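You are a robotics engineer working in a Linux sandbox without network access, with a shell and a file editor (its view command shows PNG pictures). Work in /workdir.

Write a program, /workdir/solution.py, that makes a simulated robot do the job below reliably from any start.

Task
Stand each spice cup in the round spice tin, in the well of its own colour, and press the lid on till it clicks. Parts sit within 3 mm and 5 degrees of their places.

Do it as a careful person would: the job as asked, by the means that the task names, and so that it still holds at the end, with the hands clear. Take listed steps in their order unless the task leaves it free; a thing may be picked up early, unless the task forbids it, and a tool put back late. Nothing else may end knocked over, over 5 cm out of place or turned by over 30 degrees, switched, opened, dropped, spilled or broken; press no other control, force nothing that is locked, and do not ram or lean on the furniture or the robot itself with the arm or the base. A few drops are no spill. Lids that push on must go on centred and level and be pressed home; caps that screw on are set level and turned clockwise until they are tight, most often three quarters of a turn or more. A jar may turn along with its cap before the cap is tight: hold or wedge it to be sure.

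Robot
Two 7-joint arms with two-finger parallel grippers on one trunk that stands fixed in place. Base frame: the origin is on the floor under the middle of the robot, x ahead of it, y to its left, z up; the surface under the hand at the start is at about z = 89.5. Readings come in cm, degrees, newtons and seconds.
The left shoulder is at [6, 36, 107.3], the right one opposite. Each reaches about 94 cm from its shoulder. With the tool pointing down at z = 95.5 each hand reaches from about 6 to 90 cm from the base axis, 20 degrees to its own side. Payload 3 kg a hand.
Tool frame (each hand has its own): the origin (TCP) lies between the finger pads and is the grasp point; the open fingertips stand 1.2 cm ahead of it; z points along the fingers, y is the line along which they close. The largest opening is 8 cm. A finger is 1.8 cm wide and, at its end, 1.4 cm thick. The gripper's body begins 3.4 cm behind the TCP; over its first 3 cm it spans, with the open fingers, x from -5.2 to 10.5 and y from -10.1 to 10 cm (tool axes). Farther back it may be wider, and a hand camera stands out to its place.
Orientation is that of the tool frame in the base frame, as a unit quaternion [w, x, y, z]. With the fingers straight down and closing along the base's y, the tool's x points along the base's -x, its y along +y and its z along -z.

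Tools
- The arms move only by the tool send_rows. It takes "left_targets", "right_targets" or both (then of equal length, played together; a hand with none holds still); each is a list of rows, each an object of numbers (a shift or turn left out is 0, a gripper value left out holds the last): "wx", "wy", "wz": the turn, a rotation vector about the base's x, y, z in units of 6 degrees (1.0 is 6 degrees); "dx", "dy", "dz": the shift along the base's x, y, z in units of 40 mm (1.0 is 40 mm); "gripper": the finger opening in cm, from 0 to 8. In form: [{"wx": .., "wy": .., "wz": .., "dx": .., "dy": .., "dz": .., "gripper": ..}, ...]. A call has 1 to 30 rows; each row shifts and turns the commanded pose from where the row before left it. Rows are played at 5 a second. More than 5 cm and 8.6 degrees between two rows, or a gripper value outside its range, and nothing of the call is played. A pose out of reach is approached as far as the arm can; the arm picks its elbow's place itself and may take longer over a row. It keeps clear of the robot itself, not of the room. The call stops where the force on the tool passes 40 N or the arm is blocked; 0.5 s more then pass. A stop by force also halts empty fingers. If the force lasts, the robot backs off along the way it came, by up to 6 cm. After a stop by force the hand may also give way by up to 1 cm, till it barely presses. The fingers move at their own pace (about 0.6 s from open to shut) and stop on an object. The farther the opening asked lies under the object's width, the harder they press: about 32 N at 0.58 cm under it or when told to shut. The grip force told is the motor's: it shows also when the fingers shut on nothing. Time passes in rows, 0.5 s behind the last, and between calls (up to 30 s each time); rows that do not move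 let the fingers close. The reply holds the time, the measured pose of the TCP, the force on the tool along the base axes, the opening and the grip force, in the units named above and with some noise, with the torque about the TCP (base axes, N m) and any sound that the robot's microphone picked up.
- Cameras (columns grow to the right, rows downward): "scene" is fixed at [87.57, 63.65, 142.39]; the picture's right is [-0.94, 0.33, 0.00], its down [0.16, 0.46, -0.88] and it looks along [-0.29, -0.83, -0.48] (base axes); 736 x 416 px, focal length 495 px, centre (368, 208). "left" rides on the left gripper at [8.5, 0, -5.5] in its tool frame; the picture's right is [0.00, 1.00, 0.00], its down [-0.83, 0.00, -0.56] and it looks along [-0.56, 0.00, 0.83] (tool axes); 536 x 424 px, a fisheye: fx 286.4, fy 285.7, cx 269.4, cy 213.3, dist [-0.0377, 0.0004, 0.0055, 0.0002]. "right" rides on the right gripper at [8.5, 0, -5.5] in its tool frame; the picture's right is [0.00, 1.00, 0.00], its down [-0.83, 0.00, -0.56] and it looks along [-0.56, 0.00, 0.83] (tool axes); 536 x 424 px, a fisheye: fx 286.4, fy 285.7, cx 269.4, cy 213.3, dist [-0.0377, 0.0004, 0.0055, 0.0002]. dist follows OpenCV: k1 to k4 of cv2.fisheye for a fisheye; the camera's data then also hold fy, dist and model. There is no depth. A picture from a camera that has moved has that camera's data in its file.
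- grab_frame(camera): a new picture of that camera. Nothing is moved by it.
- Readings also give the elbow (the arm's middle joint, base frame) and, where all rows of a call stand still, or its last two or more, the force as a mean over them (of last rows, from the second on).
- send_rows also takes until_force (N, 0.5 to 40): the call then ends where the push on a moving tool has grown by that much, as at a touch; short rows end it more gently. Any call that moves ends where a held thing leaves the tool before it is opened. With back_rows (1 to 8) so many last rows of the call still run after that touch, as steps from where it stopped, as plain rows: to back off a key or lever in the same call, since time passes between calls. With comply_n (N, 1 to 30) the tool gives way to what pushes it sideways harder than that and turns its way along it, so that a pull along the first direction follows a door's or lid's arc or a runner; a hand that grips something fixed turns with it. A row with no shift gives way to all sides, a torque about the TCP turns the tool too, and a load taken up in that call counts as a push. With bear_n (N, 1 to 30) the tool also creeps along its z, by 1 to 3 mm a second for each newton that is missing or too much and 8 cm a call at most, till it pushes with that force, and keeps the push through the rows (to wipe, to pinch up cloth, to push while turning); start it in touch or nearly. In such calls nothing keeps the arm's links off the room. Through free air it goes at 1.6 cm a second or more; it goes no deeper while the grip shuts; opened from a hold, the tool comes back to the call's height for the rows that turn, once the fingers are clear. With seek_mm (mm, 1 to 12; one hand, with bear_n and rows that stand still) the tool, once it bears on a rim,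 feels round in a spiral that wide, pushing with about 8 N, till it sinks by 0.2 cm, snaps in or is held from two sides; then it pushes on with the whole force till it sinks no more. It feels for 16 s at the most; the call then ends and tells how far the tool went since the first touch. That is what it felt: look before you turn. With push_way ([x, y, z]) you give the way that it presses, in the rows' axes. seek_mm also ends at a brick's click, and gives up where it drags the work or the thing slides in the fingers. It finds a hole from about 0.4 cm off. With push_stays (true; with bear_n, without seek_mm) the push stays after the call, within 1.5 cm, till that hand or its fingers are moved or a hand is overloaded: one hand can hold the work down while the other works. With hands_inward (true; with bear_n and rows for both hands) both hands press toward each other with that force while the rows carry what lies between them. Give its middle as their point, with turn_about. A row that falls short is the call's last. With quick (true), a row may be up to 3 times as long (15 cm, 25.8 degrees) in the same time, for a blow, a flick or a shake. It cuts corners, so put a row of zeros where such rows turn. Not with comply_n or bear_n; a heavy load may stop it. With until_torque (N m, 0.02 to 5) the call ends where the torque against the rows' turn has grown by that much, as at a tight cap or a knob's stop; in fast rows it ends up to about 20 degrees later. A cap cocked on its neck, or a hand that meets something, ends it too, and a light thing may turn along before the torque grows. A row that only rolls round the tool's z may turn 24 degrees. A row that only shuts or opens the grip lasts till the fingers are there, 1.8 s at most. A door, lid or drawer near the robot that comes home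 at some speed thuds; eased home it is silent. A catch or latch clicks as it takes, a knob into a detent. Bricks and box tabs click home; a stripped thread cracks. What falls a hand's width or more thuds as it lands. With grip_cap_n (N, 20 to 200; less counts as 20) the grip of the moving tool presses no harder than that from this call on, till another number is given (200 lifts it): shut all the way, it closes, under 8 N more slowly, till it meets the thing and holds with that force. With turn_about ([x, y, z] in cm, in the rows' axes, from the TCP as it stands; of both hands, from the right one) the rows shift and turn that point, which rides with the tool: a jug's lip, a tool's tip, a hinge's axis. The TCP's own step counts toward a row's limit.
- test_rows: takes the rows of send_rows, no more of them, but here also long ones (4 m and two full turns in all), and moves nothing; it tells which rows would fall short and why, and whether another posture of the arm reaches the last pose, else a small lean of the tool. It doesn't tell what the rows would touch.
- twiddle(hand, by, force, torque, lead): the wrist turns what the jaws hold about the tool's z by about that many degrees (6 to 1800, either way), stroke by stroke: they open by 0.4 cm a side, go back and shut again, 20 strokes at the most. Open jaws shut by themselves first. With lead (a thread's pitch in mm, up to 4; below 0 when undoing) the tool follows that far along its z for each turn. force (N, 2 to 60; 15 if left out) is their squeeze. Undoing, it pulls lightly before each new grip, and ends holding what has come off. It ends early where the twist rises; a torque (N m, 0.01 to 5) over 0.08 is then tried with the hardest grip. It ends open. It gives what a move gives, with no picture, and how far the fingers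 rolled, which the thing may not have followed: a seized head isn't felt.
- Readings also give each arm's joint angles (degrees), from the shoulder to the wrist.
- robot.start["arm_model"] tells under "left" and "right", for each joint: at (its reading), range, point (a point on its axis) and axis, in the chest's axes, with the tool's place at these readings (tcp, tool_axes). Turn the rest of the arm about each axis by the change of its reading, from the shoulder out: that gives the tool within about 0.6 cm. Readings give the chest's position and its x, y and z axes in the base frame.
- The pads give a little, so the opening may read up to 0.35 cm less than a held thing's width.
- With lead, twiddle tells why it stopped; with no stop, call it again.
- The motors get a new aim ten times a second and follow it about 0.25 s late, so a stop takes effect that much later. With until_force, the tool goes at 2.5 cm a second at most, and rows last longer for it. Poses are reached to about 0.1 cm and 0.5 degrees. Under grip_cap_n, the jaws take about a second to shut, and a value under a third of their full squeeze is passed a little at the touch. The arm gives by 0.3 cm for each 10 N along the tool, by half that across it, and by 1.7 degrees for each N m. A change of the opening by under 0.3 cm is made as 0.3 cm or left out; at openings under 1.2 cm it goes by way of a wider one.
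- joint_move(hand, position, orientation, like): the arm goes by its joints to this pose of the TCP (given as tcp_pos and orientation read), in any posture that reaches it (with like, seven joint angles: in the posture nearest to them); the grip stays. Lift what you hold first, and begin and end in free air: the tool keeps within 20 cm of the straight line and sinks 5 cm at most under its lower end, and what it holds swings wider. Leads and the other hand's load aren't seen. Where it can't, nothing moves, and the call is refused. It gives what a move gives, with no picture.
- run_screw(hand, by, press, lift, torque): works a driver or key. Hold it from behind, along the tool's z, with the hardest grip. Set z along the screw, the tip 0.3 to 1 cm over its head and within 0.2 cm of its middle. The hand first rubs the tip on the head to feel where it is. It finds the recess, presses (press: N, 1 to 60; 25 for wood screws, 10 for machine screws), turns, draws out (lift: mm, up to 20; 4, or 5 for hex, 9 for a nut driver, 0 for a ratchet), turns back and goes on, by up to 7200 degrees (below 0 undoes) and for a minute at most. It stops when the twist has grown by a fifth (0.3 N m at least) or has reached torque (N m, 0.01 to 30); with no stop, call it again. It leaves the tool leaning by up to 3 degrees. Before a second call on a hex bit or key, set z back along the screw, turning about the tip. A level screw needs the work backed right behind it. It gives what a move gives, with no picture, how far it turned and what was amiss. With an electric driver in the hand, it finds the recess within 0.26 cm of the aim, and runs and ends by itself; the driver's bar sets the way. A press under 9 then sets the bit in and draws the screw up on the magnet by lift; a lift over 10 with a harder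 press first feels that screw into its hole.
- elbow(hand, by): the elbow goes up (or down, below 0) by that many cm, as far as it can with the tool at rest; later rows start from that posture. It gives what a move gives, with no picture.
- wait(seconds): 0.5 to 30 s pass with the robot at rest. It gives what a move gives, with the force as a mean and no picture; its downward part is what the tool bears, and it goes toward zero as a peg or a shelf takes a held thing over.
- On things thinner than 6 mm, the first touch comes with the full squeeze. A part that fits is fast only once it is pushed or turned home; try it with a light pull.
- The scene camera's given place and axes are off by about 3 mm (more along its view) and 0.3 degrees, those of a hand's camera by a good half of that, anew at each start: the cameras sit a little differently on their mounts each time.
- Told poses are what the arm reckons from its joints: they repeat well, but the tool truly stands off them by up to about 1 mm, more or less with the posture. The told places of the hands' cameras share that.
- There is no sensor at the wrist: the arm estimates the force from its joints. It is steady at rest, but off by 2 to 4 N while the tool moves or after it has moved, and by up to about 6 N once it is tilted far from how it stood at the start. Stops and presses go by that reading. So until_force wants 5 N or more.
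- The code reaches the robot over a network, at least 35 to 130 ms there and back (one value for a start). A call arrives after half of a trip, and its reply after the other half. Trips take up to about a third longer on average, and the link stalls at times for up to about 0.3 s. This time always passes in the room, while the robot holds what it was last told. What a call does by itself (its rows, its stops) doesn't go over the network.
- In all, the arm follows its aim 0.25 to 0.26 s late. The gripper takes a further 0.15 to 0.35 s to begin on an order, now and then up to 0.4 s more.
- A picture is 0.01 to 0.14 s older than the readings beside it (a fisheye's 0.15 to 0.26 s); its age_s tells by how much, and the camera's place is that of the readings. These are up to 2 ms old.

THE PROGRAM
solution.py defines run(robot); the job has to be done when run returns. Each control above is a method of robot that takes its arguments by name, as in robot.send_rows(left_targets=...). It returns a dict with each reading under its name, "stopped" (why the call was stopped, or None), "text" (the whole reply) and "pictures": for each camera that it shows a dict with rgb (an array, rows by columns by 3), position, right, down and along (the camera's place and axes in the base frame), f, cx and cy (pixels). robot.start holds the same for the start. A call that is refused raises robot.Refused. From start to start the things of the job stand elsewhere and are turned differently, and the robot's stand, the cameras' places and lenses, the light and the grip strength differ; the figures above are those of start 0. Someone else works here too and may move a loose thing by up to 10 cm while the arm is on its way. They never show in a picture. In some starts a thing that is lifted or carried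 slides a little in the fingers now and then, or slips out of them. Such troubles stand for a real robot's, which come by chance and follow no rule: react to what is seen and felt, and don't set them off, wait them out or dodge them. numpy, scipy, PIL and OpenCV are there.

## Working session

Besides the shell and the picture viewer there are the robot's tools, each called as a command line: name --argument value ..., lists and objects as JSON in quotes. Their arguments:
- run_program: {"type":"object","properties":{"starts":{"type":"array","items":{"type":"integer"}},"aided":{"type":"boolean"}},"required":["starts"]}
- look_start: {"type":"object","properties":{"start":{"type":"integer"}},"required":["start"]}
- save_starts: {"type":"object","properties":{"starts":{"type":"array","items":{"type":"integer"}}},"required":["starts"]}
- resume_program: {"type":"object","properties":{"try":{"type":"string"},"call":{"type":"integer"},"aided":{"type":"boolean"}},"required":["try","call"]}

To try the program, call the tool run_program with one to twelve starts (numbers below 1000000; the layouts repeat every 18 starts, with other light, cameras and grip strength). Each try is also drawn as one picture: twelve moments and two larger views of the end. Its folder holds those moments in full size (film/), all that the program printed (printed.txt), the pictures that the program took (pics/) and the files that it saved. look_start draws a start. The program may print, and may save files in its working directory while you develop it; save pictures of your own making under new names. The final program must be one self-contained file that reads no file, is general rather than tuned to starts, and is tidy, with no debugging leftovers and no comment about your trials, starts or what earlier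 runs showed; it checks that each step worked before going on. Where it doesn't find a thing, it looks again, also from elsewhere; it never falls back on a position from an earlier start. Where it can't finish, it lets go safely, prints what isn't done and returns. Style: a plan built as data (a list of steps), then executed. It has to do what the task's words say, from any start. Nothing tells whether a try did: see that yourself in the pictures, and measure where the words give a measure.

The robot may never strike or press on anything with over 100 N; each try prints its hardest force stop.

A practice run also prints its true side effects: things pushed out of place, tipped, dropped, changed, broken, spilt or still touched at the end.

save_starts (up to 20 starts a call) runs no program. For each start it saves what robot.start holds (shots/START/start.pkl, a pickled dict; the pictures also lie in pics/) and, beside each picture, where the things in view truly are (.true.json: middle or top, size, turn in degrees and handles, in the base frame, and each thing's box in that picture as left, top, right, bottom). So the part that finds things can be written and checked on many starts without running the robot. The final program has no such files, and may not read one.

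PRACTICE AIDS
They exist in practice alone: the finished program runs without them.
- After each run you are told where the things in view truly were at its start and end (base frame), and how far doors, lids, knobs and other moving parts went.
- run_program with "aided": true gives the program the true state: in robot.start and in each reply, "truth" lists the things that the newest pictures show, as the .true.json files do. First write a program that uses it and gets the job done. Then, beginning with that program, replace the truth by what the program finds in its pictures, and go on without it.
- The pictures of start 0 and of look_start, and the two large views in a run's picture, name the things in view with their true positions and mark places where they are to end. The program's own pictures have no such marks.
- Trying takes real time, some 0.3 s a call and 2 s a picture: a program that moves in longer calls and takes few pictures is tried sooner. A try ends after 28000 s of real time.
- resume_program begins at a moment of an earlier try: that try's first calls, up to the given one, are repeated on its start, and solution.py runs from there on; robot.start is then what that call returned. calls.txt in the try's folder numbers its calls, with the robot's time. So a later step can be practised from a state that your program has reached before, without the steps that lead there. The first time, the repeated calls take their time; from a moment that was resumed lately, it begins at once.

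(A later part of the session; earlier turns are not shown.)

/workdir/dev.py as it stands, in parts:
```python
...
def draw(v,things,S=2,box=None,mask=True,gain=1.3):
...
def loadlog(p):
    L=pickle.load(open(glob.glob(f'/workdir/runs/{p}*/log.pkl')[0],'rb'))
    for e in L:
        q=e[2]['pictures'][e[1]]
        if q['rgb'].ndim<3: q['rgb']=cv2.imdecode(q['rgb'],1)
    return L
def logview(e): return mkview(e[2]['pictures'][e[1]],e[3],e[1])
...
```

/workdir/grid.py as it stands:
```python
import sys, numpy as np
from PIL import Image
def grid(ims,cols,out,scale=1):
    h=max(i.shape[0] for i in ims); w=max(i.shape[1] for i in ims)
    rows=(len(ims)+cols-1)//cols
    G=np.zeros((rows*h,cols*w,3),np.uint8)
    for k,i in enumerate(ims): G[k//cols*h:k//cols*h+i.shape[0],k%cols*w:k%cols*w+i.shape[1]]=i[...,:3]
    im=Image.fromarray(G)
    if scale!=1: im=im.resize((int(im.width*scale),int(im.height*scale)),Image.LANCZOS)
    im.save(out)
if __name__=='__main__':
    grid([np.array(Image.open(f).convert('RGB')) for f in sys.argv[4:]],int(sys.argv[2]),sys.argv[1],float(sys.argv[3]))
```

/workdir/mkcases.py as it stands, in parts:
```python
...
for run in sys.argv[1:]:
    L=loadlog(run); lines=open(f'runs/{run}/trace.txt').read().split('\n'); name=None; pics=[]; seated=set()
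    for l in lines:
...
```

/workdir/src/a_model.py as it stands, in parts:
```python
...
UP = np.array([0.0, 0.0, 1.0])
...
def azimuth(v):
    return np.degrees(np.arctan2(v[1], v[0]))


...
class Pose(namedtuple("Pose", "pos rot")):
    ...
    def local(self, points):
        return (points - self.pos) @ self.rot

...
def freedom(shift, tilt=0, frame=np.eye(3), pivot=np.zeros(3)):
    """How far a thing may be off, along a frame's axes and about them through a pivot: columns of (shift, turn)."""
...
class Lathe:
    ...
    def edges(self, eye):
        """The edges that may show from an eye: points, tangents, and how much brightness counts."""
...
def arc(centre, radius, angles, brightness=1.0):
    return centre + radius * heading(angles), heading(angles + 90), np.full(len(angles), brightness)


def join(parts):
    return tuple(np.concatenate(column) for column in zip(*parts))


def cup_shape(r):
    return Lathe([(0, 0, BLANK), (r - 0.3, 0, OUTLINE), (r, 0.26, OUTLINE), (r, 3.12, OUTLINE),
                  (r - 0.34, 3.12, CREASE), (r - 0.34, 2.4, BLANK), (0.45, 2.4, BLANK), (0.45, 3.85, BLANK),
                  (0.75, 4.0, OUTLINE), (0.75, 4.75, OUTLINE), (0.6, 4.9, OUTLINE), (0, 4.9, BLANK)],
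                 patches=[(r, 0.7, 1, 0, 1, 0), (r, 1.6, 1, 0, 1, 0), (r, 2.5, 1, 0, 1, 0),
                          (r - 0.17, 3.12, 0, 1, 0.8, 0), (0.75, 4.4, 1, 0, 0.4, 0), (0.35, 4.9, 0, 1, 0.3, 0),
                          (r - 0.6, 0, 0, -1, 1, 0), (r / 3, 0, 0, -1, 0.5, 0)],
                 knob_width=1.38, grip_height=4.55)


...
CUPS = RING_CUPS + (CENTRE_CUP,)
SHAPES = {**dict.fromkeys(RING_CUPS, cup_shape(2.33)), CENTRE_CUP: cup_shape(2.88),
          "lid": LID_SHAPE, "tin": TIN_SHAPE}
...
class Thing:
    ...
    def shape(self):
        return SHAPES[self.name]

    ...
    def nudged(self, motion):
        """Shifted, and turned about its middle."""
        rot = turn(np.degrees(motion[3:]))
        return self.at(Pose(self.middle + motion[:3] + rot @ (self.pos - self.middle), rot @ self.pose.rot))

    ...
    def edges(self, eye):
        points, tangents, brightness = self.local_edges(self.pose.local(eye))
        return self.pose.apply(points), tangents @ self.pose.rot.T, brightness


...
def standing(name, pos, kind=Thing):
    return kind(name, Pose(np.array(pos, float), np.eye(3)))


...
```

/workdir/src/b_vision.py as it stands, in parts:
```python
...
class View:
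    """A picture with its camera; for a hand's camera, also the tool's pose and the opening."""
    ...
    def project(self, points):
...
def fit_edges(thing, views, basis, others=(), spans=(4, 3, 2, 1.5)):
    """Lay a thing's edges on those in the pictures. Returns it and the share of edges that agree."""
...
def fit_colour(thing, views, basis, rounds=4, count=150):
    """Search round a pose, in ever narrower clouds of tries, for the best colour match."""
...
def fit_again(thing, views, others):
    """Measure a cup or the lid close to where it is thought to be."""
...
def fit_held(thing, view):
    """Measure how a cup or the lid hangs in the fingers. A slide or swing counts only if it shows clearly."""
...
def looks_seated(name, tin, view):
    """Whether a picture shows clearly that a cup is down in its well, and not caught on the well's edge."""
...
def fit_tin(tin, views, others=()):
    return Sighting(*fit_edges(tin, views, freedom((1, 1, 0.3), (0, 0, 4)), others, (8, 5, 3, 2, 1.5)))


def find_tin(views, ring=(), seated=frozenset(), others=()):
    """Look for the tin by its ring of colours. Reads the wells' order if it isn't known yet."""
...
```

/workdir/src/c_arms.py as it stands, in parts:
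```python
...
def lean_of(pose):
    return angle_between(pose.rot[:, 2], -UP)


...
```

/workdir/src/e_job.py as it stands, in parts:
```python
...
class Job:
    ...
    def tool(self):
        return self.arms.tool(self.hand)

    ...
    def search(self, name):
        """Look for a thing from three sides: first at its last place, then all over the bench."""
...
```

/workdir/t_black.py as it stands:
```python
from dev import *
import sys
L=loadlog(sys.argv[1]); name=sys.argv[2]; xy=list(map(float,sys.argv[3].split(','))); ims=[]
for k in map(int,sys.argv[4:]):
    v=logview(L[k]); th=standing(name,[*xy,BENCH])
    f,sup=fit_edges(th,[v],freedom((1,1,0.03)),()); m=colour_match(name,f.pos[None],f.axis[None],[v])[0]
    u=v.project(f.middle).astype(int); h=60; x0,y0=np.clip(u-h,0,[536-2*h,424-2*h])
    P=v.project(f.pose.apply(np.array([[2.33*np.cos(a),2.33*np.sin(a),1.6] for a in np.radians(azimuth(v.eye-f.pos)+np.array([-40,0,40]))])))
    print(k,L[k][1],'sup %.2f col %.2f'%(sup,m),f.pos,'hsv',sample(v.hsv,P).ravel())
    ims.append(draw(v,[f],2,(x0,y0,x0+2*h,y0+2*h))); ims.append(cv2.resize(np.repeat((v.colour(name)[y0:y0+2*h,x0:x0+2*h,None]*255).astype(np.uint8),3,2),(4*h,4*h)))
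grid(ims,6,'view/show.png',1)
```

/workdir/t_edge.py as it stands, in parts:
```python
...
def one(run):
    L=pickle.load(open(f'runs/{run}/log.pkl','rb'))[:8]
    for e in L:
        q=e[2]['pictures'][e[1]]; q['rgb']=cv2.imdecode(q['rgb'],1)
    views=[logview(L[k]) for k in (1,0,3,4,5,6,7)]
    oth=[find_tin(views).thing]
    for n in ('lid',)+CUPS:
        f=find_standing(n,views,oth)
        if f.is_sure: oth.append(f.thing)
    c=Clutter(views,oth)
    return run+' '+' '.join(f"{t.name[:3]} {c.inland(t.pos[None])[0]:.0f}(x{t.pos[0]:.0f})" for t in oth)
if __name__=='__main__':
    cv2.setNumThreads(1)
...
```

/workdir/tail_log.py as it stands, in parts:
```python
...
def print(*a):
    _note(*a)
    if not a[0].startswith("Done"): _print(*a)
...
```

```bash
cd /workdir && grep -n -A1 -E "\[(122|135|148|150)\] pic" runs/011_start23/trace.txt | cut -c1-100; cat > t_held.py <<'E'
from dev import *
import sys
L=loadlog(sys.argv[1]); name=sys.argv[2]; ims=[]
for k in map(int,sys.argv[3:]):
    v=logview(L[k]); lean=lean_of(v.tool); h=SHAPES[name].grip_height+np.interp(lean,(0,10,26,40),(0,.14,.27,.3))
    thing=standing(name,v.tool.pos-h*UP)
    play = freedom((0.15, 0.1, 0.15), (1, 3, 0), v.tool.rot, v.tool.pos - thing.middle)
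    guesses = [(thing, 0.15, 0.0), (thing, 1, 0.04), (fit_colour(thing, [v], 4 * play), 4, 0.1)]
    guesses += [(thing.nudged(np.r_[slide * v.tool.rot[:, 2], 0, 0, 0]), 1, 0.1) for slide in (0.55, 1.1)]
    for i,(guess, size, doubt) in enumerate(guesses):
        f, support = fit_edges(guess, [v], size * play, (), (8, 5, 3, 2, 1.5) if size >= 1 else (3, 2, 1.5))
        print(k,i,'%.2f %.2f'%(support,support-doubt),v.tool.local(f.knob),f.axis*57.3,'foot',f.pos-thing.pos)
        if i in (0,2):
            u=v.project(thing.middle).astype(int); w=copy=View(dict(v.picture,rgb=((v.picture['rgb']/255.)**.5*255).astype(np.uint8)),v.tool,1.4)
            ims.append(draw(w,[f],2,(u[0]-85,u[1]-85,u[0]+85,u[1]+85),gain=1,mask=False))
grid(ims,4,'view/show.png',1)
E
OMP_NUM_THREADS=1 python t_held.py 011_start23 black 35 38 41
```

```text
192:   [122] pic 37 left
193-  held 0.65 [ 0.58  0.08 -0.47] [-4.23  4.24 56.99]
--
211:   [135] pic 40 left
212-  held 0.62 [ 0.57  0.07 -0.45] [-4.47  3.24 57.03]
--
230:   [148] pic 43 left
231-  held 0.64 [ 0.26 -0.01 -0.12] [-2.49  1.49 57.23]
--
233:   [150] pic 44 left
234-  held 0.78 [ 0.21 -0.   -0.34] [ 0.65 -1.97 57.26]
35 0 0.05 0.05 [ 0.02 -0.    0.13] [ 0.02  0.02 57.3 ] foot [-0. -0.  0.]
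35 1 0.08 0.04 [0.09 0.08 0.22] [ 0.26 -0.49 57.3 ] foot [-0.1   0.08 -0.1 ]
35 2 0.16 0.06 [0.16 0.19 0.76] [ 3.76  7.12 56.73] foot [-0.42 -0.41 -0.6 ]
35 3 0.13 0.03 [0.11 0.17 0.74] [-0.9  -0.42 57.29] foot [ 0.    0.19 -0.61]
35 4 0.12 0.02 [-0.15  0.06  1.15] [ 2.49  1.04 57.24] foot [ 0.07  0.14 -0.97]
38 0 0.29 0.29 [ 0.03 -0.01  0.08] [ 0.13 -0.01 57.3 ] foot [-0.04  0.01 -0.02]
38 1 0.59 0.55 [ 0.29  0.06 -0.13] [ 1.57 -1.63 57.26] foot [-0.36  0.33  0.18]
38 2 0.73 0.63 [ 0.52  0.02 -0.41] [-0.85 -1.32 57.28] foot [-0.41  0.38  0.43]
38 3 0.42 0.32 [0.01 0.03 0.27] [ 2.62 -1.37 57.22] foot [-0.18  0.14 -0.2 ]
38 4 0.31 0.21 [-0.11 -0.05  0.73] [ 1.03 -0.25 57.29] foot [ 0.05 -0.08 -0.66]
41 0 0.08 0.08 [ 0.01 -0.01  0.06] [ 0.13 -0.02 57.3 ] foot [-0.02 -0.01  0.  ]
41 1 0.57 0.53 [ 0.33  0.05 -0.13] [ 1.95 -1.38 57.25] foot [-0.43  0.32  0.17]
41 2 0.74 0.64 [ 0.61 -0.03 -0.45] [-1.09 -1.31 57.27] foot [-0.49  0.4   0.46]
41 3 0.50 0.40 [0.   0.02 0.29] [ 3.65 -1.63 57.16] foot [-0.26  0.14 -0.22]
41 4 0.43 0.33 [-0.09 -0.08  0.75] [ 0.43  0.69 57.29] foot [ 0.06 -0.2  -0.68]
```

```bash
cd /workdir && OMP_NUM_THREADS=1 python t_held.py 011_start23 black 37 40 43 44
```

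```text
37 0 0.35 0.35 [0.03 0.01 0.15] [-0.2   0.07 57.3 ] foot [ 0.02  0.   -0.01]
37 1 0.61 0.57 [ 0.28 -0.03 -0.1 ] [-2.62  1.43 57.22] foot [-0.07  0.01  0.2 ]
37 2 0.74 0.64 [ 0.58  0.08 -0.47] [-4.21  4.27 56.98] foot [-0.19  0.06  0.53]
37 3 0.41 0.31 [-0.14 -0.    0.41] [-0.43  0.09 57.3 ] foot [ 0.21 -0.12 -0.24]
37 4 0.19 0.09 [ 0.24 -0.02  1.08] [ 3.23 -1.85 57.18] foot [-0.31  0.16 -0.95]
40 0 0.41 0.41 [ 0.02 -0.01  0.13] [-0.15  0.13 57.3 ] foot [ 0.01 -0.02  0.  ]
40 1 0.58 0.54 [ 0.27  0.02 -0.1 ] [-2.29  1.21 57.24] foot [-0.05  0.06  0.2 ]
40 2 0.71 0.61 [ 0.56 -0.   -0.45] [-5.08  2.27 57.03] foot [-0.14  0.13  0.5 ]
40 3 0.54 0.44 [-0.12  0.08  0.38] [-0.65 -0.32 57.3 ] foot [ 0.25  0.   -0.21]
40 4 0.18 0.08 [0.25 0.03 1.09] [ 3.06 -2.01 57.18] foot [-0.28  0.21 -0.96]
43 0 0.40 0.40 [0.04 0.   0.15] [-0.26  0.13 57.3 ] foot [ 0.01 -0.   -0.02]
43 1 0.55 0.51 [ 0.25 -0.02 -0.1 ] [-2.37  1.31 57.24] foot [-0.05  0.01  0.2 ]
43 2 0.74 0.64 [ 0.53  0.03 -0.45] [-4.59  3.54 57.01] foot [-0.15  0.04  0.51]
43 3 0.37 0.27 [-0.04  0.03  0.33] [-1.48  0.49 57.28] foot [ 0.22 -0.06 -0.18]
43 4 0.19 0.09 [ 0.25 -0.02  1.16] [ 2.98 -1.45 57.2 ] foot [-0.28  0.12 -1.03]
44 0 0.48 0.48 [ 0.02 -0.    0.11] [ 0.04 -0.12 57.3 ] foot [-0.01  0.02 -0.  ]
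44 1 0.89 0.85 [ 0.18 -0.01 -0.31] [ 0.55 -2.2  57.26] foot [-0.09  0.39  0.4 ]
44 2 0.87 0.77 [ 0.21 -0.   -0.34] [ 0.67 -1.97 57.26] foot [-0.1   0.4   0.42]
44 3 0.32 0.22 [ 0.02 -0.02  0.3 ] [-0.43  1.97 57.26] foot [ 0.02 -0.18 -0.19]
44 4 0.22 0.12 [ 0.15 -0.02  0.96] [ 0.32 -0.53 57.3 ] foot [-0.05  0.06 -0.87]
```

View /workdir/view/show.png

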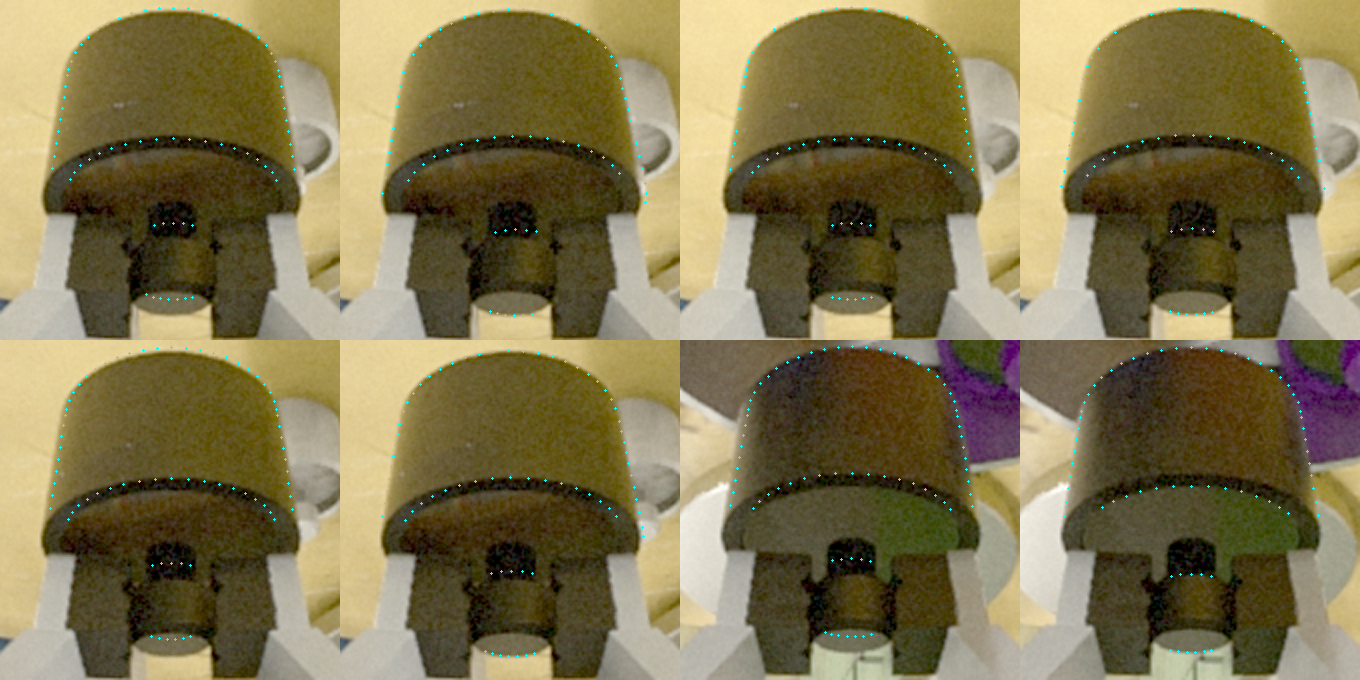

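```bash
cd /workdir && cat > t_heldstat.py <<'E'
import re,glob,sys,numpy as np,pickle
cases=[]
for f in sorted(sum([glob.glob(f'runs/{p}*/trace.txt') for p in sys.argv[1:]],[])):
    L=open(f).read().split('\n'); name=None; first=False; out=[]
    for i,l in enumerate(L):
        m=re.match(r'  transfer (\w+) (\w+) (\w+) \S+ (None|\[.*?\]) \S+ lean (\d+) rel (\d+)',l)
        if m: name,hand=m[1],m[2]; first=m[3]=='Thing' and m[5]==m[6]; lean=m[5]
        m=re.match(r'  held (\S+) \[(.*?)\] \[(.*?)\]',l)
        if m and first and name!='lid':
            first=False; p=np.array(m[2].split(),float); a=np.array(m[3].split(),float); k=int(re.search(r'pic (\d+)',L[i-1])[1])
            t=np.hypot(*a[:2]); out.append(f"{name[:3]}{hand[0].upper()} {p[0]:.1f},{p[2]:.1f},{t:.0f}{'!' if t>2.5 else ''}"); cases.append((f.split('/')[1],k,name,hand))
    print(f.split('/')[1],' '.join(out))
pickle.dump(cases,open('held_cases.pkl','wb'))
E
python t_heldstat.py 007 011 | sed 's/-0\.0/0/g; s/0\.0/0/g; s/0\././g'
```

```text
007_start1 
007_start10 
007_start11 
007_start12 
007_start2 
007_start3 
007_start4 
007_start5 
007_start6 
007_start7 
007_start8 
007_start9 
011_start13 redR .2,.1,1 greL -.2,.2,1 purR -.1,.1,1 blaR 0,0,0 oraR .1,.1,1 whiR .1,-.1,1 bluR -.1,0,0 yelR .1,.1,0
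011_start14 redR .1,-.2,0 purR 0,0,1 blaR .1,-.1,1 oraR .1,.2,1 whiR 0,-.2,1 yelR .1,.1,0 bluR 0,0,1 greL -.2,.2,0 greR 0,-.1,1
011_start15 purR 0,.2,0 yelR -.1,0,1 redR 0,.2,1 whiL .1,-.2,1 oraR -.1,-.1,0 greL .2,0,0 bluR -.1,-.2,2 blaL .1,-.2,0 blaR -.1,.1,1
011_start16 purR 0,0,1 redR .1,.1,1 whiL 0,.1,1 blaR .1,.2,0 greL -.1,.4,0 bluR -.1,.2,0 oraL -.1,.3,1 yelR 0,-.1,0
011_start17 redR 0,-.1,0 whiL 0,0,0 yelR 0,-.1,1 blaR .1,-.1,0 greL 0,0,0 oraL 0,0,1 purL .1,.2,0 bluL 0,.1,0
011_start18 redR 0,-.1,1 greR 0,-.2,1 bluR 0,0,0 whiR .1,-.2,1 purR 0,-.1,0 oraR .1,-.1,0 blaL 0,.4,1 blaR .1,0,0 yelR 0,.1,1
011_start21 whiL 0,0,1 purR -.1,0,1 blaR 0,-.1,0 redR 0,0,0 oraR .1,.1,0 greR -.1,-.1,0 yelR 0,0,0 bluL -.1,0,1
011_start23 bluR -.1,.1,1 purR .1,.3,0 redR 0,.1,1 oraL .3,-.2,0 greL .1,-.4,1 yelR -.1,.3,0 blaL .6,-.5,6! blaL .6,-.5,6! blaL .3,-.1,3! whiL .2,-.4,1
011_start26 bluR -.1,0,1 purL 0,.1,0 redL .1,.2,0 redR 0,0,0 blaR 0,.1,1 greR 0,0,0 oraL 0,0,0 yelL 0,.1,0 whiL 0,0,0
011_start27 yelR -.1,.3,1 purR 0,.2,1 blaL .1,.2,2 blaR 0,.3,0 bluR -.1,.2,1 redL -.1,0,0 redR -.1,.2,1 greL 0,.1,0 whiL .1,0,1 oraL .1,.2,1
011_start28 redR 0,-.1,0 bluR -.1,0,1 blaR 0,0,1 greR 0,0,0 oraR .2,.2,1 yelR 0,0,0 whiR 0,0,0 purL -.1,.1,1 purR -.1,-.1,1
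011_start29 bluR 0,0,1 redR .2,.1,0 redR -.1,0,1 purL 0,.2,1 purR -.1,.1,1 blaR .3,.1,4! greR -.1,0,0 oraL .1,.2,1 yelR -.1,.1,1 whiL -.1,.1,1
```

```bash
cd /workdir && cat > t_held2.py <<'E'
from dev import *
import dev, sys
from multiprocessing import Pool
class Both(Thing):
    def local_edges(self, eye):
        return join([self.shape.edges(eye), arc(3.12*UP, self.shape.radius, azimuth(eye)+np.arange(-50,51,6.5))])
cases=pickle.load(open('held_cases.pkl','rb'))
def one(run):
    L=pickle.load(open(f'runs/{run}/log.pkl','rb')); out=[]
    for r,k,name,hand in cases:
        if r!=run: continue
        e=L[k]; q=e[2]['pictures'][e[1]]; q['rgb']=cv2.imdecode(q['rgb'],1); v=logview(e)
        lean=lean_of(v.tool); h=SHAPES[name].grip_height+np.interp(lean,(0,10,26,40),(0,.14,.27,.3)); row=[run,k,name]
        for kind in (Thing,Both):
            t=standing(name,v.tool.pos-h*UP,kind); f=fit_held(t,v); row.append(np.r_[f.score,f.thing.tilt,v.tool.local(f.thing.pos)-v.tool.local(t.pos)])
        out.append(row)
    return out
if __name__=='__main__':
    cv2.setNumThreads(1)
    with Pool(2) as p: R=sum(p.map(one,sorted({c[0] for c in cases})),[])
    for n in CUPS:
        A=np.array([[r[3],r[4]] for r in R if r[2]==n]); print(n,len(A),'score',A[:,:,0].mean(0),A[:,:,0].min(0),'tilt',A[:,:,1].mean(0),A[:,:,1].max(0),'std',A[:,:,2:].std(0).ravel())
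    for r in R:
        if max(r[3][1],r[4][1])>2.3: print(*r)
E
OMP_NUM_THREADS=1 python t_held2.py
```

```text
yellow 12 score [0.93 0.92] [0.84 0.84] tilt [0.43 0.49] [0.83 0.87] std [0.07 0.09 0.07 0.07 0.09 0.07]
red 15 score [0.87 0.88] [0.73 0.78] tilt [0.49 0.45] [1.1  1.07] std [0.07 0.13 0.08 0.07 0.14 0.07]
green 13 score [0.91 0.93] [0.85 0.87] tilt [0.4  0.39] [1.   1.12] std [0.11 0.12 0.18 0.11 0.11 0.18]
blue 12 score [0.94 0.92] [0.88 0.83] tilt [0.69 0.55] [1.68 1.54] std [0.05 0.08 0.09 0.05 0.08 0.09]
purple 14 score [0.94 0.9 ] [0.9  0.82] tilt [0.58 0.37] [1.05 0.84] std [0.05 0.12 0.05 0.05 0.13 0.06]
black 17 score [0.73 0.82] [0.61 0.68] tilt [1.83 0.48] [6.01 1.24] std [0.08 0.1  0.22 0.09 0.1  0.18]
white 12 score [0.95 0.91] [0.91 0.84] tilt [0.8  0.63] [1.16 1.16] std [0.08 0.11 0.15 0.09 0.11 0.15]
orange 12 score [0.93 0.87] [0.84 0.82] tilt [0.46 0.4 ] [0.68 0.6 ] std [0.11 0.14 0.12 0.11 0.14 0.12]
011_start23 37 black [ 0.64  6.01  0.1  -0.05 -0.55] [ 0.92  0.06  0.19 -0.02 -0.42]
011_start23 40 black [ 0.61  5.57  0.1   0.04 -0.53] [ 0.91  0.59  0.21  0.04 -0.44]
011_start23 43 black [ 0.64  5.8   0.06 -0.04 -0.53] [ 0.84  0.56  0.17 -0.03 -0.46]
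011_start29 27 black [ 0.75  4.3  -0.12 -0.17 -0.04] [ 0.88  0.61  0.02 -0.13 -0.07]
```

```bash
cd /workdir && cat t_cases.py | head -40; cat > t_seated.py <<'E'
from dev import *
import dev, sys, re, io, contextlib
from multiprocessing import Pool
ring=('yellow','red','green','white','blue','black','purple')
def one(run):
    T=open(f'runs/{run}/trace.txt').read().split('\n'); L=pickle.load(open(f'runs/{run}/log.pkl','rb')); seated=set(); out=[]; k=None; last=None
    def view(k):
        e=L[k]; q=e[2]['pictures'][e[1]]
        if q['rgb'].ndim<3: q['rgb']=cv2.imdecode(q['rgb'],1)
        return logview(e)
    tin=find_tin([view(k) for k in (1,0,3,4,5,6,7)]).thing; v=None
    for l in T:
        m=re.search(r'pic (\d+)',l)
        if m: k=int(m[1])
        m=re.match(r'  find (\w+) (\S+) \(array\(\[(.*?)\]\), 0\)',l)
        if m and k>7 and m[1] in CUPS:
            f=fit_again(standing(m[1],np.array(m[3].split(','),float)),[view(k)],[tin]); out.append(('close',m[1],f.score,0))
        m=re.match(r'  seated\? (\w+) (\S+)',l)
        if m:
            if last!=k: v=view(k); tin,s=fit_tin(replace(tin,seated=frozenset(seated)),[v]); tin,s=fit_tin(tin,[v]); last=k; out.append(('tin','tin',s,0))
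            b=io.StringIO()
            with contextlib.redirect_stdout(b): ok=looks_seated(m[1],replace(tin,seated=frozenset(seated-{m[1]})),v)
            out.append(('seat',m[1],float(b.getvalue().split()[2]),ok)); seated.add(m[1])
    return out
if __name__=='__main__':
    cv2.setNumThreads(1)
    runs=[f.split('/')[1] for p in sys.argv[1:] for f in sorted(glob.glob(f'runs/{p}*/log.pkl'))]
    with Pool(2) as p: R=sum(p.map(one,runs),[])
    for kind in ('close','seat','tin'):
        for n in CUPS+('tin',):
            A=np.array([r[2:] for r in R if r[:2]==(kind,n)],float)
            if len(A): print(kind,n,len(A),'mean %.2f min %.2f ok %.2f'%(A[:,0].mean(),A[:,0].min(),A[:,1].mean()))
E
OMP_NUM_THREADS=1 python t_seated.py 011 > /tmp/s_before.txt; sed -i 's/(r, 0.26, OUTLINE), (r, 3.12, OUTLINE)/(r, 0.26, OUTLINE), (r, 3.12, CREASE)/' src/a_model.py; OMP_NUM_THREADS=1 python t_seated.py 011 > /tmp/s_after.txt; paste /tmp/s_before.txt /tmp/s_after.txt; OMP_NUM_THREADS=1 python t_survey.py 007_start1 007_start3 007_start5 007_start9
```

```text
from dev import *
import sys
from multiprocessing import Pool
RING=('yellow','red','green','white','blue','black','purple')
C=pickle.load(open('cases.pkl','rb'))
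def setup(c):
    views=[logview(e) for e in c['entries']]; T=c['truth']; name=c['name']
    tin=Tin('tin',Pose(np.array([*T['tin']['centre'][:2],BENCH]),turn((T['tin']['yaw']+90)*UP)),RING)
    seated=frozenset(n for n in CUPS if n!=name and (n in c['seated'] or n in T and np.linalg.norm(np.array(T[n]['centre'])-tin.seat(n)-2.45*UP)<0.4))
    tin=replace(tin,seated=seated)
    others=[standing(n,[*T[n]['centre'][:2],BENCH]) for n in CUPS+('lid',) if n!=name and n in T and T[n]['tilt']==0 and T[n]['foot_top_z'][0]<89.6]
    if name!='lid': 
        t2=fit_tin(tin,views,others)
        if t2.score>0.5: tin=t2.thing
    return views,tin,[tin]+others
def one(i):
    c=C[i]; t=c['truth'].get(c['name'])
    if not t: return f'{i} no truth',None,None
    views,tin,others=setup(c); t0=time.time()
    spot=np.array([*views[1].tool.pos[:2],BENCH])
    s=best_of(find_anyhow(c['name'],views,others,tin,spot))
    if s.thing is None: return f'{i} none',None,None
    err=np.linalg.norm((s.thing.middle-t['centre'])*[1,1,.4])
    ims=[]
    for v in views:
        u=v.project(np.array(t['centre'])).astype(int); h=55; x0,y0=np.clip(u-h,0,[536-2*h,424-2*h]); ims.append(draw(v,[s.thing],2,(x0,y0,x0+2*h,y0+2*h)))
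    cv2.putText(ims[0],str(i),(5,22),0,.7,(255,255,0),2)
    return f"{i:2d} {c['name']:7s} score {s.score:.2f} err {err:.2f} tilt {s.thing.tilt:.0f}/{t['tilt']} {time.time()-t0:.1f}s {'' if err<0.5 and abs(s.thing.tilt-t['tilt'])<15 and s.score>=SURE else '<<<<'}",ims,s.thing
if __name__=='__main__':
    ids=list(map(int,sys.argv[1:])) or range(len(C))
    cv2.setNumThreads(1)
    with Pool(2) as p: R=p.map(one,ids)
    for r in R: print(r[0])
    pickle.dump({i:(r[2].pos,r[2].pose.rot) for i,r in zip(ids,R) if r[2]},open('case_fits.pkl','wb'))
    bad=[im for r in R if r[1] and ('<<' in r[0] or len(sys.argv)>1) for im in r[1]]
    if bad: grid(bad[:36],6,'view/show.png',1)
close yellow 18 mean 0.86 min 0.43 ok 0.00	close yellow 18 mean 0.84 min 0.45 ok 0.00
close red 15 mean 0.89 min 0.81 ok 0.00	close red 15 mean 0.89 min 0.82 ok 0.00
close green 13 mean 0.91 min 0.80 ok 0.00	close green 13 mean 0.91 min 0.84 ok 0.00
close blue 13 mean 0.89 min 0.80 ok 0.00	close blue 13 mean 0.90 min 0.81 ok 0.00
close purple 15 mean 0.91 min 0.84 ok 0.00	close purple 15 mean 0.90 min 0.83 ok 0.00
close black 20 mean 0.77 min 0.67 ok 0.00	close black 20 mean 0.80 min 0.72 ok 0.00
close white 13 mean 0.92 min 0.76 ok 0.00	close white 13 mean 0.91 min 0.78 ok 0.00
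close orange 16 mean 0.97 min 0.84 ok 0.00	close orange 16 mean 0.94 min 0.78 ok 0.00
seat yellow 24 mean 0.87 min 0.72 ok 1.00	seat yellow 24 mean 0.88 min 0.69 ok 1.00
seat red 24 mean 0.83 min 0.77 ok 1.00	seat red 24 mean 0.85 min 0.79 ok 1.00
seat green 24 mean 0.89 min 0.79 ok 1.00	seat green 24 mean 0.89 min 0.76 ok 1.00
seat blue 24 mean 0.84 min 0.73 ok 1.00	seat blue 24 mean 0.83 min 0.73 ok 0.96
seat purple 24 mean 0.84 min 0.64 ok 1.00	seat purple 24 mean 0.83 min 0.60 ok 1.00
seat black 24 mean 0.57 min 0.37 ok 0.42	seat black 24 mean 0.58 min 0.39 ok 0.42
seat white 24 mean 0.83 min 0.71 ok 1.00	seat white 24 mean 0.84 min 0.74 ok 1.00
seat orange 24 mean 0.93 min 0.78 ok 1.00	seat orange 24 mean 0.95 min 0.85 ok 1.00
tin tin 108 mean 0.80 min 0.68 ok 0.00	tin tin 108 mean 0.80 min 0.65 ok 0.00
007_start1   tin 0.73 lid 75/23  yel 68/0   red 79/43  gre 77/28  blu 77/24  pur 78/0   bla 70/24  whi 89/47  ora 88/0   15s
007_start10  tin 0.76 lid 74/11  yel 67/16  red 75/34  gre 82/25  blu 76/20  pur 81/0   bla 76/29  whi 85/40  ora 87/0   14s
007_start11  tin 0.84 lid 86/13  yel 72/0   red 75/39  gre 84/0   blu 76/22  pur 75/0   bla 76/20  whi 83/31  ora 85/0   11s
007_start12  tin 0.80 lid 89/11  yel 77/0   red 80/36  gre 84/0   blu 77/21  pur 76/0   bla 76/16  whi 82/38  ora 85/0   11s
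007_start3   tin 0.84 lid 91/22  yel 59/0   red 87/40  gre 84/17  blu 83/25  pur 86/0   bla 80/27  whi  0/33! ora 89/0   11s
007_start5   tin 0.68 lid 84/12  yel 70/4   red 79/33  gre 78/0   blu 70/23  pur 71/0   bla 73/15  whi 81/38  ora 81/0   10s
007_start9   tin 0.72 lid 81/16  yel 62/0   red 79/34  gre 82/0   blu 74/22  pur 77/0   bla 75/13  whi 84/32  ora 78/0   12s
```

```bash
cd /workdir && OMP_NUM_THREADS=1 python t_cases.py > /tmp/c_after.txt; sed -i 's/(r, 0.26, OUTLINE), (r, 3.12, CREASE)/(r, 0.26, OUTLINE), (r, 3.12, OUTLINE)/' src/a_model.py; OMP_NUM_THREADS=1 python t_cases.py > /tmp/c_before.txt; sed -i 's/(r, 0.26, OUTLINE), (r, 3.12, OUTLINE)/(r, 0.26, OUTLINE), (r, 3.12, CREASE)/' src/a_model.py; paste /tmp/c_before.txt /tmp/c_after.txt | sed -E 's/ [0-9.]+s / /g; s/score //g' | column -t -s$'\t'; grep -h "find yellow" runs/011*/trace.txt | awk '$3<0.7' | cut -c1-80
```

```text
  find yellow 0.61 (array([54.61, 21.53, 89.46]), 0)
  find yellow 0.63 (array([57.24,  5.98, 89.47]), 0)
  find yellow 0.69 (array([56.24, 21.47, 89.43]), 0)
  find yellow 0.67 (array([63.56, 19.04, 89.49]), 0)
  find yellow 0.66 (array([62.03, 28.88, 89.56]), 0)
  find yellow 0.46 (array([62.31, -3.03, 89.5 ]), 0)
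  find yellow 0.53 (array([62.14, -2.88, 89.5 ]), 0)
  find yellow 0.64 (array([58.97,  3.32, 89.42]), 0)bash: column: command not found
```

```bash
cd /workdir && paste -d'|' /tmp/c_before.txt /tmp/c_after.txt | sed -E 's/ [0-9.]+s / /g; s/score //g; s/\| *[0-9]+ [a-z]+ +/ | /'; grep -n -B3 -A12 "find yellow 0.46" runs/011*/trace.txt | cut -d/ -f2- | cut -c1-130 | sed 's/array//' | grep -v "pic "
```

```text
 0 red     0.49 err 0.52 tilt 116/90 <<<< | 0.45 err 0.44 tilt 0/90 <<<<
 1 green   0.70 err 0.21 tilt 2/0  | 0.69 err 0.22 tilt 2/0 
 2 orange  0.72 err 0.14 tilt 70/70  | 0.69 err 0.14 tilt 70/70 
 3 red     0.75 err 0.09 tilt 0/0  | 0.82 err 0.10 tilt 0/0 
 4 purple  0.79 err 0.17 tilt 1/0  | 0.79 err 0.17 tilt 1/0 
 5 blue    0.74 err 0.19 tilt 138/134  | 0.74 err 0.19 tilt 138/134 
 6 green   0.89 err 0.16 tilt 0/0  | 0.89 err 0.16 tilt 0/0 
 7 yellow  0.81 err 0.24 tilt 144/139  | 0.81 err 0.24 tilt 144/139 
 8 white   0.71 err 0.10 tilt 90/90  | 0.71 err 0.10 tilt 90/90 
 9 orange  0.94 err 0.19 tilt 5/5  | 0.92 err 0.19 tilt 5/5 
10 red     0.70 err 0.56 tilt 92/90 <<<< | 0.70 err 0.56 tilt 92/90 <<<<
11 blue    0.76 err 0.33 tilt 90/90  | 0.76 err 0.32 tilt 94/90 
12 white   0.91 err 0.21 tilt 0/0  | 0.91 err 0.29 tilt 0/0 
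13 green   0.86 err 0.47 tilt 1/0  | 0.86 err 0.46 tilt 0/0 
14 orange  0.65 err 0.23 tilt 91/90  | 0.64 err 0.24 tilt 91/90 
15 blue    0.85 err 0.28 tilt 1/0  | 0.84 err 0.27 tilt 1/0 
16 black   0.66 err 1.02 tilt 109/0 <<<< | 0.66 err 1.02 tilt 109/0 <<<<
17 yellow  0.76 err 0.29 tilt 88/90  | 0.75 err 0.26 tilt 91/90 
18 orange  0.75 err 0.23 tilt 44/45  | 0.74 err 0.23 tilt 44/45 
19 red     0.90 err 0.14 tilt 0/0  | 0.91 err 0.13 tilt 0/0 
20 yellow  0.87 err 0.18 tilt 0/0  | 0.86 err 0.24 tilt 0/0 
21 orange  0.85 err 0.12 tilt 25/25  | 0.81 err 0.11 tilt 25/25 
22 orange  0.77 err 0.25 tilt 40/41  | 0.73 err 0.26 tilt 40/41 
23 green   0.82 err 0.29 tilt 138/134  | 0.82 err 0.29 tilt 138/134 
24 black   0.63 err 0.28 tilt 86/86  | 0.63 err 0.28 tilt 86/86 
25 white   0.79 err 0.13 tilt 89/90  | 0.78 err 0.13 tilt 90/90 
26 lid     0.67 err 0.23 tilt 24/24  | 0.67 err 0.23 tilt 24/24 
27 purple  0.84 err 0.26 tilt 12/13  | 0.82 err 0.26 tilt 12/13 
28 blue    0.73 err 0.26 tilt 1/0  | 0.73 err 0.24 tilt 2/0 
29 black   0.56 err 0.34 tilt 92/90  | 0.55 err 0.34 tilt 92/90 
30 orange  0.83 err 0.22 tilt 142/142  | 0.82 err 0.23 tilt 142/142 
31 blue    0.75 err 0.13 tilt 90/90  | 0.76 err 0.13 tilt 90/90 
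32 blue    0.85 err 0.12 tilt 0/0  | 0.86 err 0.12 tilt 1/0 
33 purple  0.79 err 0.10 tilt 0/0  | 0.79 err 0.10 tilt 1/0 
34 yellow  0.53 err 0.25 tilt 86/90  | 0.55 err 0.18 tilt 88/90 
35 red     0.83 err 0.15 tilt 1/0  | 0.76 err 0.17 tilt 3/0 
011_start27/trace.txt-25-   [13] t=41.0 r n=1 [71.97, -7.94, 114.09] w 3.46 F [0.6, 2.0, -0.9]  
011_start27/trace.txt-26-   [14] t=44.1 r n=12 [62.08, -2.82, 101.44] w 3.46 F [-0.5, 0.3, 0.5]  
011_start27/trace.txt:28:  find yellow 0.46 (([62.31, -3.03, 89.5 ]), 0)
011_start27/trace.txt-29-   [16] t=47.0 r n=9 [57.92, 6.27, 110.98] w 3.46 F [-1.1, -0.4, -1.3]  
011_start27/trace.txt-31-   [18] t=49.9 r n=10 [54.36, -7.38, 110.99] w 3.46 F [-2.4, 1.4, 0.1]  
011_start27/trace.txt-33-   [20] t=52.8 r n=10 [68.06, -10.94, 111.04] w 3.46 F [-1.9, 1.3, 0.7]  
011_start27/trace.txt-35-  find tin 0.88 (([ 76.12, -10.52,  89.28]), 0)
011_start27/trace.txt-36-  anyhow 0.83 (([62.07, -2.84, 91.87]), 0)
011_start27/trace.txt-37-  find yellow 0.83 (([62.07, -2.84, 89.42]), 0)
011_start27/trace.txt-38-  transfer yellow right Thing 1.05 None 50 lean 10 rel 10 gap [1.04] 3.5
011_start27/trace.txt-39-   [22] t=60.5 r n=9 [62.08, -2.88, 101.47] w 3.46 F [0.0, 0.2, 1.7]  
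```

```bash
cd /workdir && grep -B1 "find yellow" runs/011_start27/trace.txt | cut -c1-70; OMP_NUM_THREADS=1 python t_black.py 011_start27 yellow 62.1,-2.85 8 12 9
```

```text
  find lid 0.83 (array([ 73.79, -31.64,  89.33]), 0)
  find yellow 0.73 (array([62.1 , -2.83, 89.39]), 0)
--
   [15] pic 8 right
  find yellow 0.46 (array([62.31, -3.03, 89.5 ]), 0)
--
  anyhow 0.83 (array([62.07, -2.84, 91.87]), 0)
  find yellow 0.83 (array([62.07, -2.84, 89.42]), 0)
--
   [23] pic 12 right
  find yellow 0.53 (array([62.14, -2.88, 89.5 ]), 0)
8 right sup 0.83 col 0.64 [62.05 -2.79 89.48] hsv [47.58  0.94  0.76 47.52  0.98  0.72 47.26  0.97  0.59]
12 right sup 0.84 col 0.61 [62.06 -2.79 89.48] hsv [47.76  0.95  0.74 47.61  0.97  0.72 46.21  0.99  0.59]
9 right sup 0.90 col 0.77 [61.99 -2.8  89.5 ] hsv [46.89  0.94  0.49 47.13  0.97  0.58 46.41  0.88  0.7 ]
```

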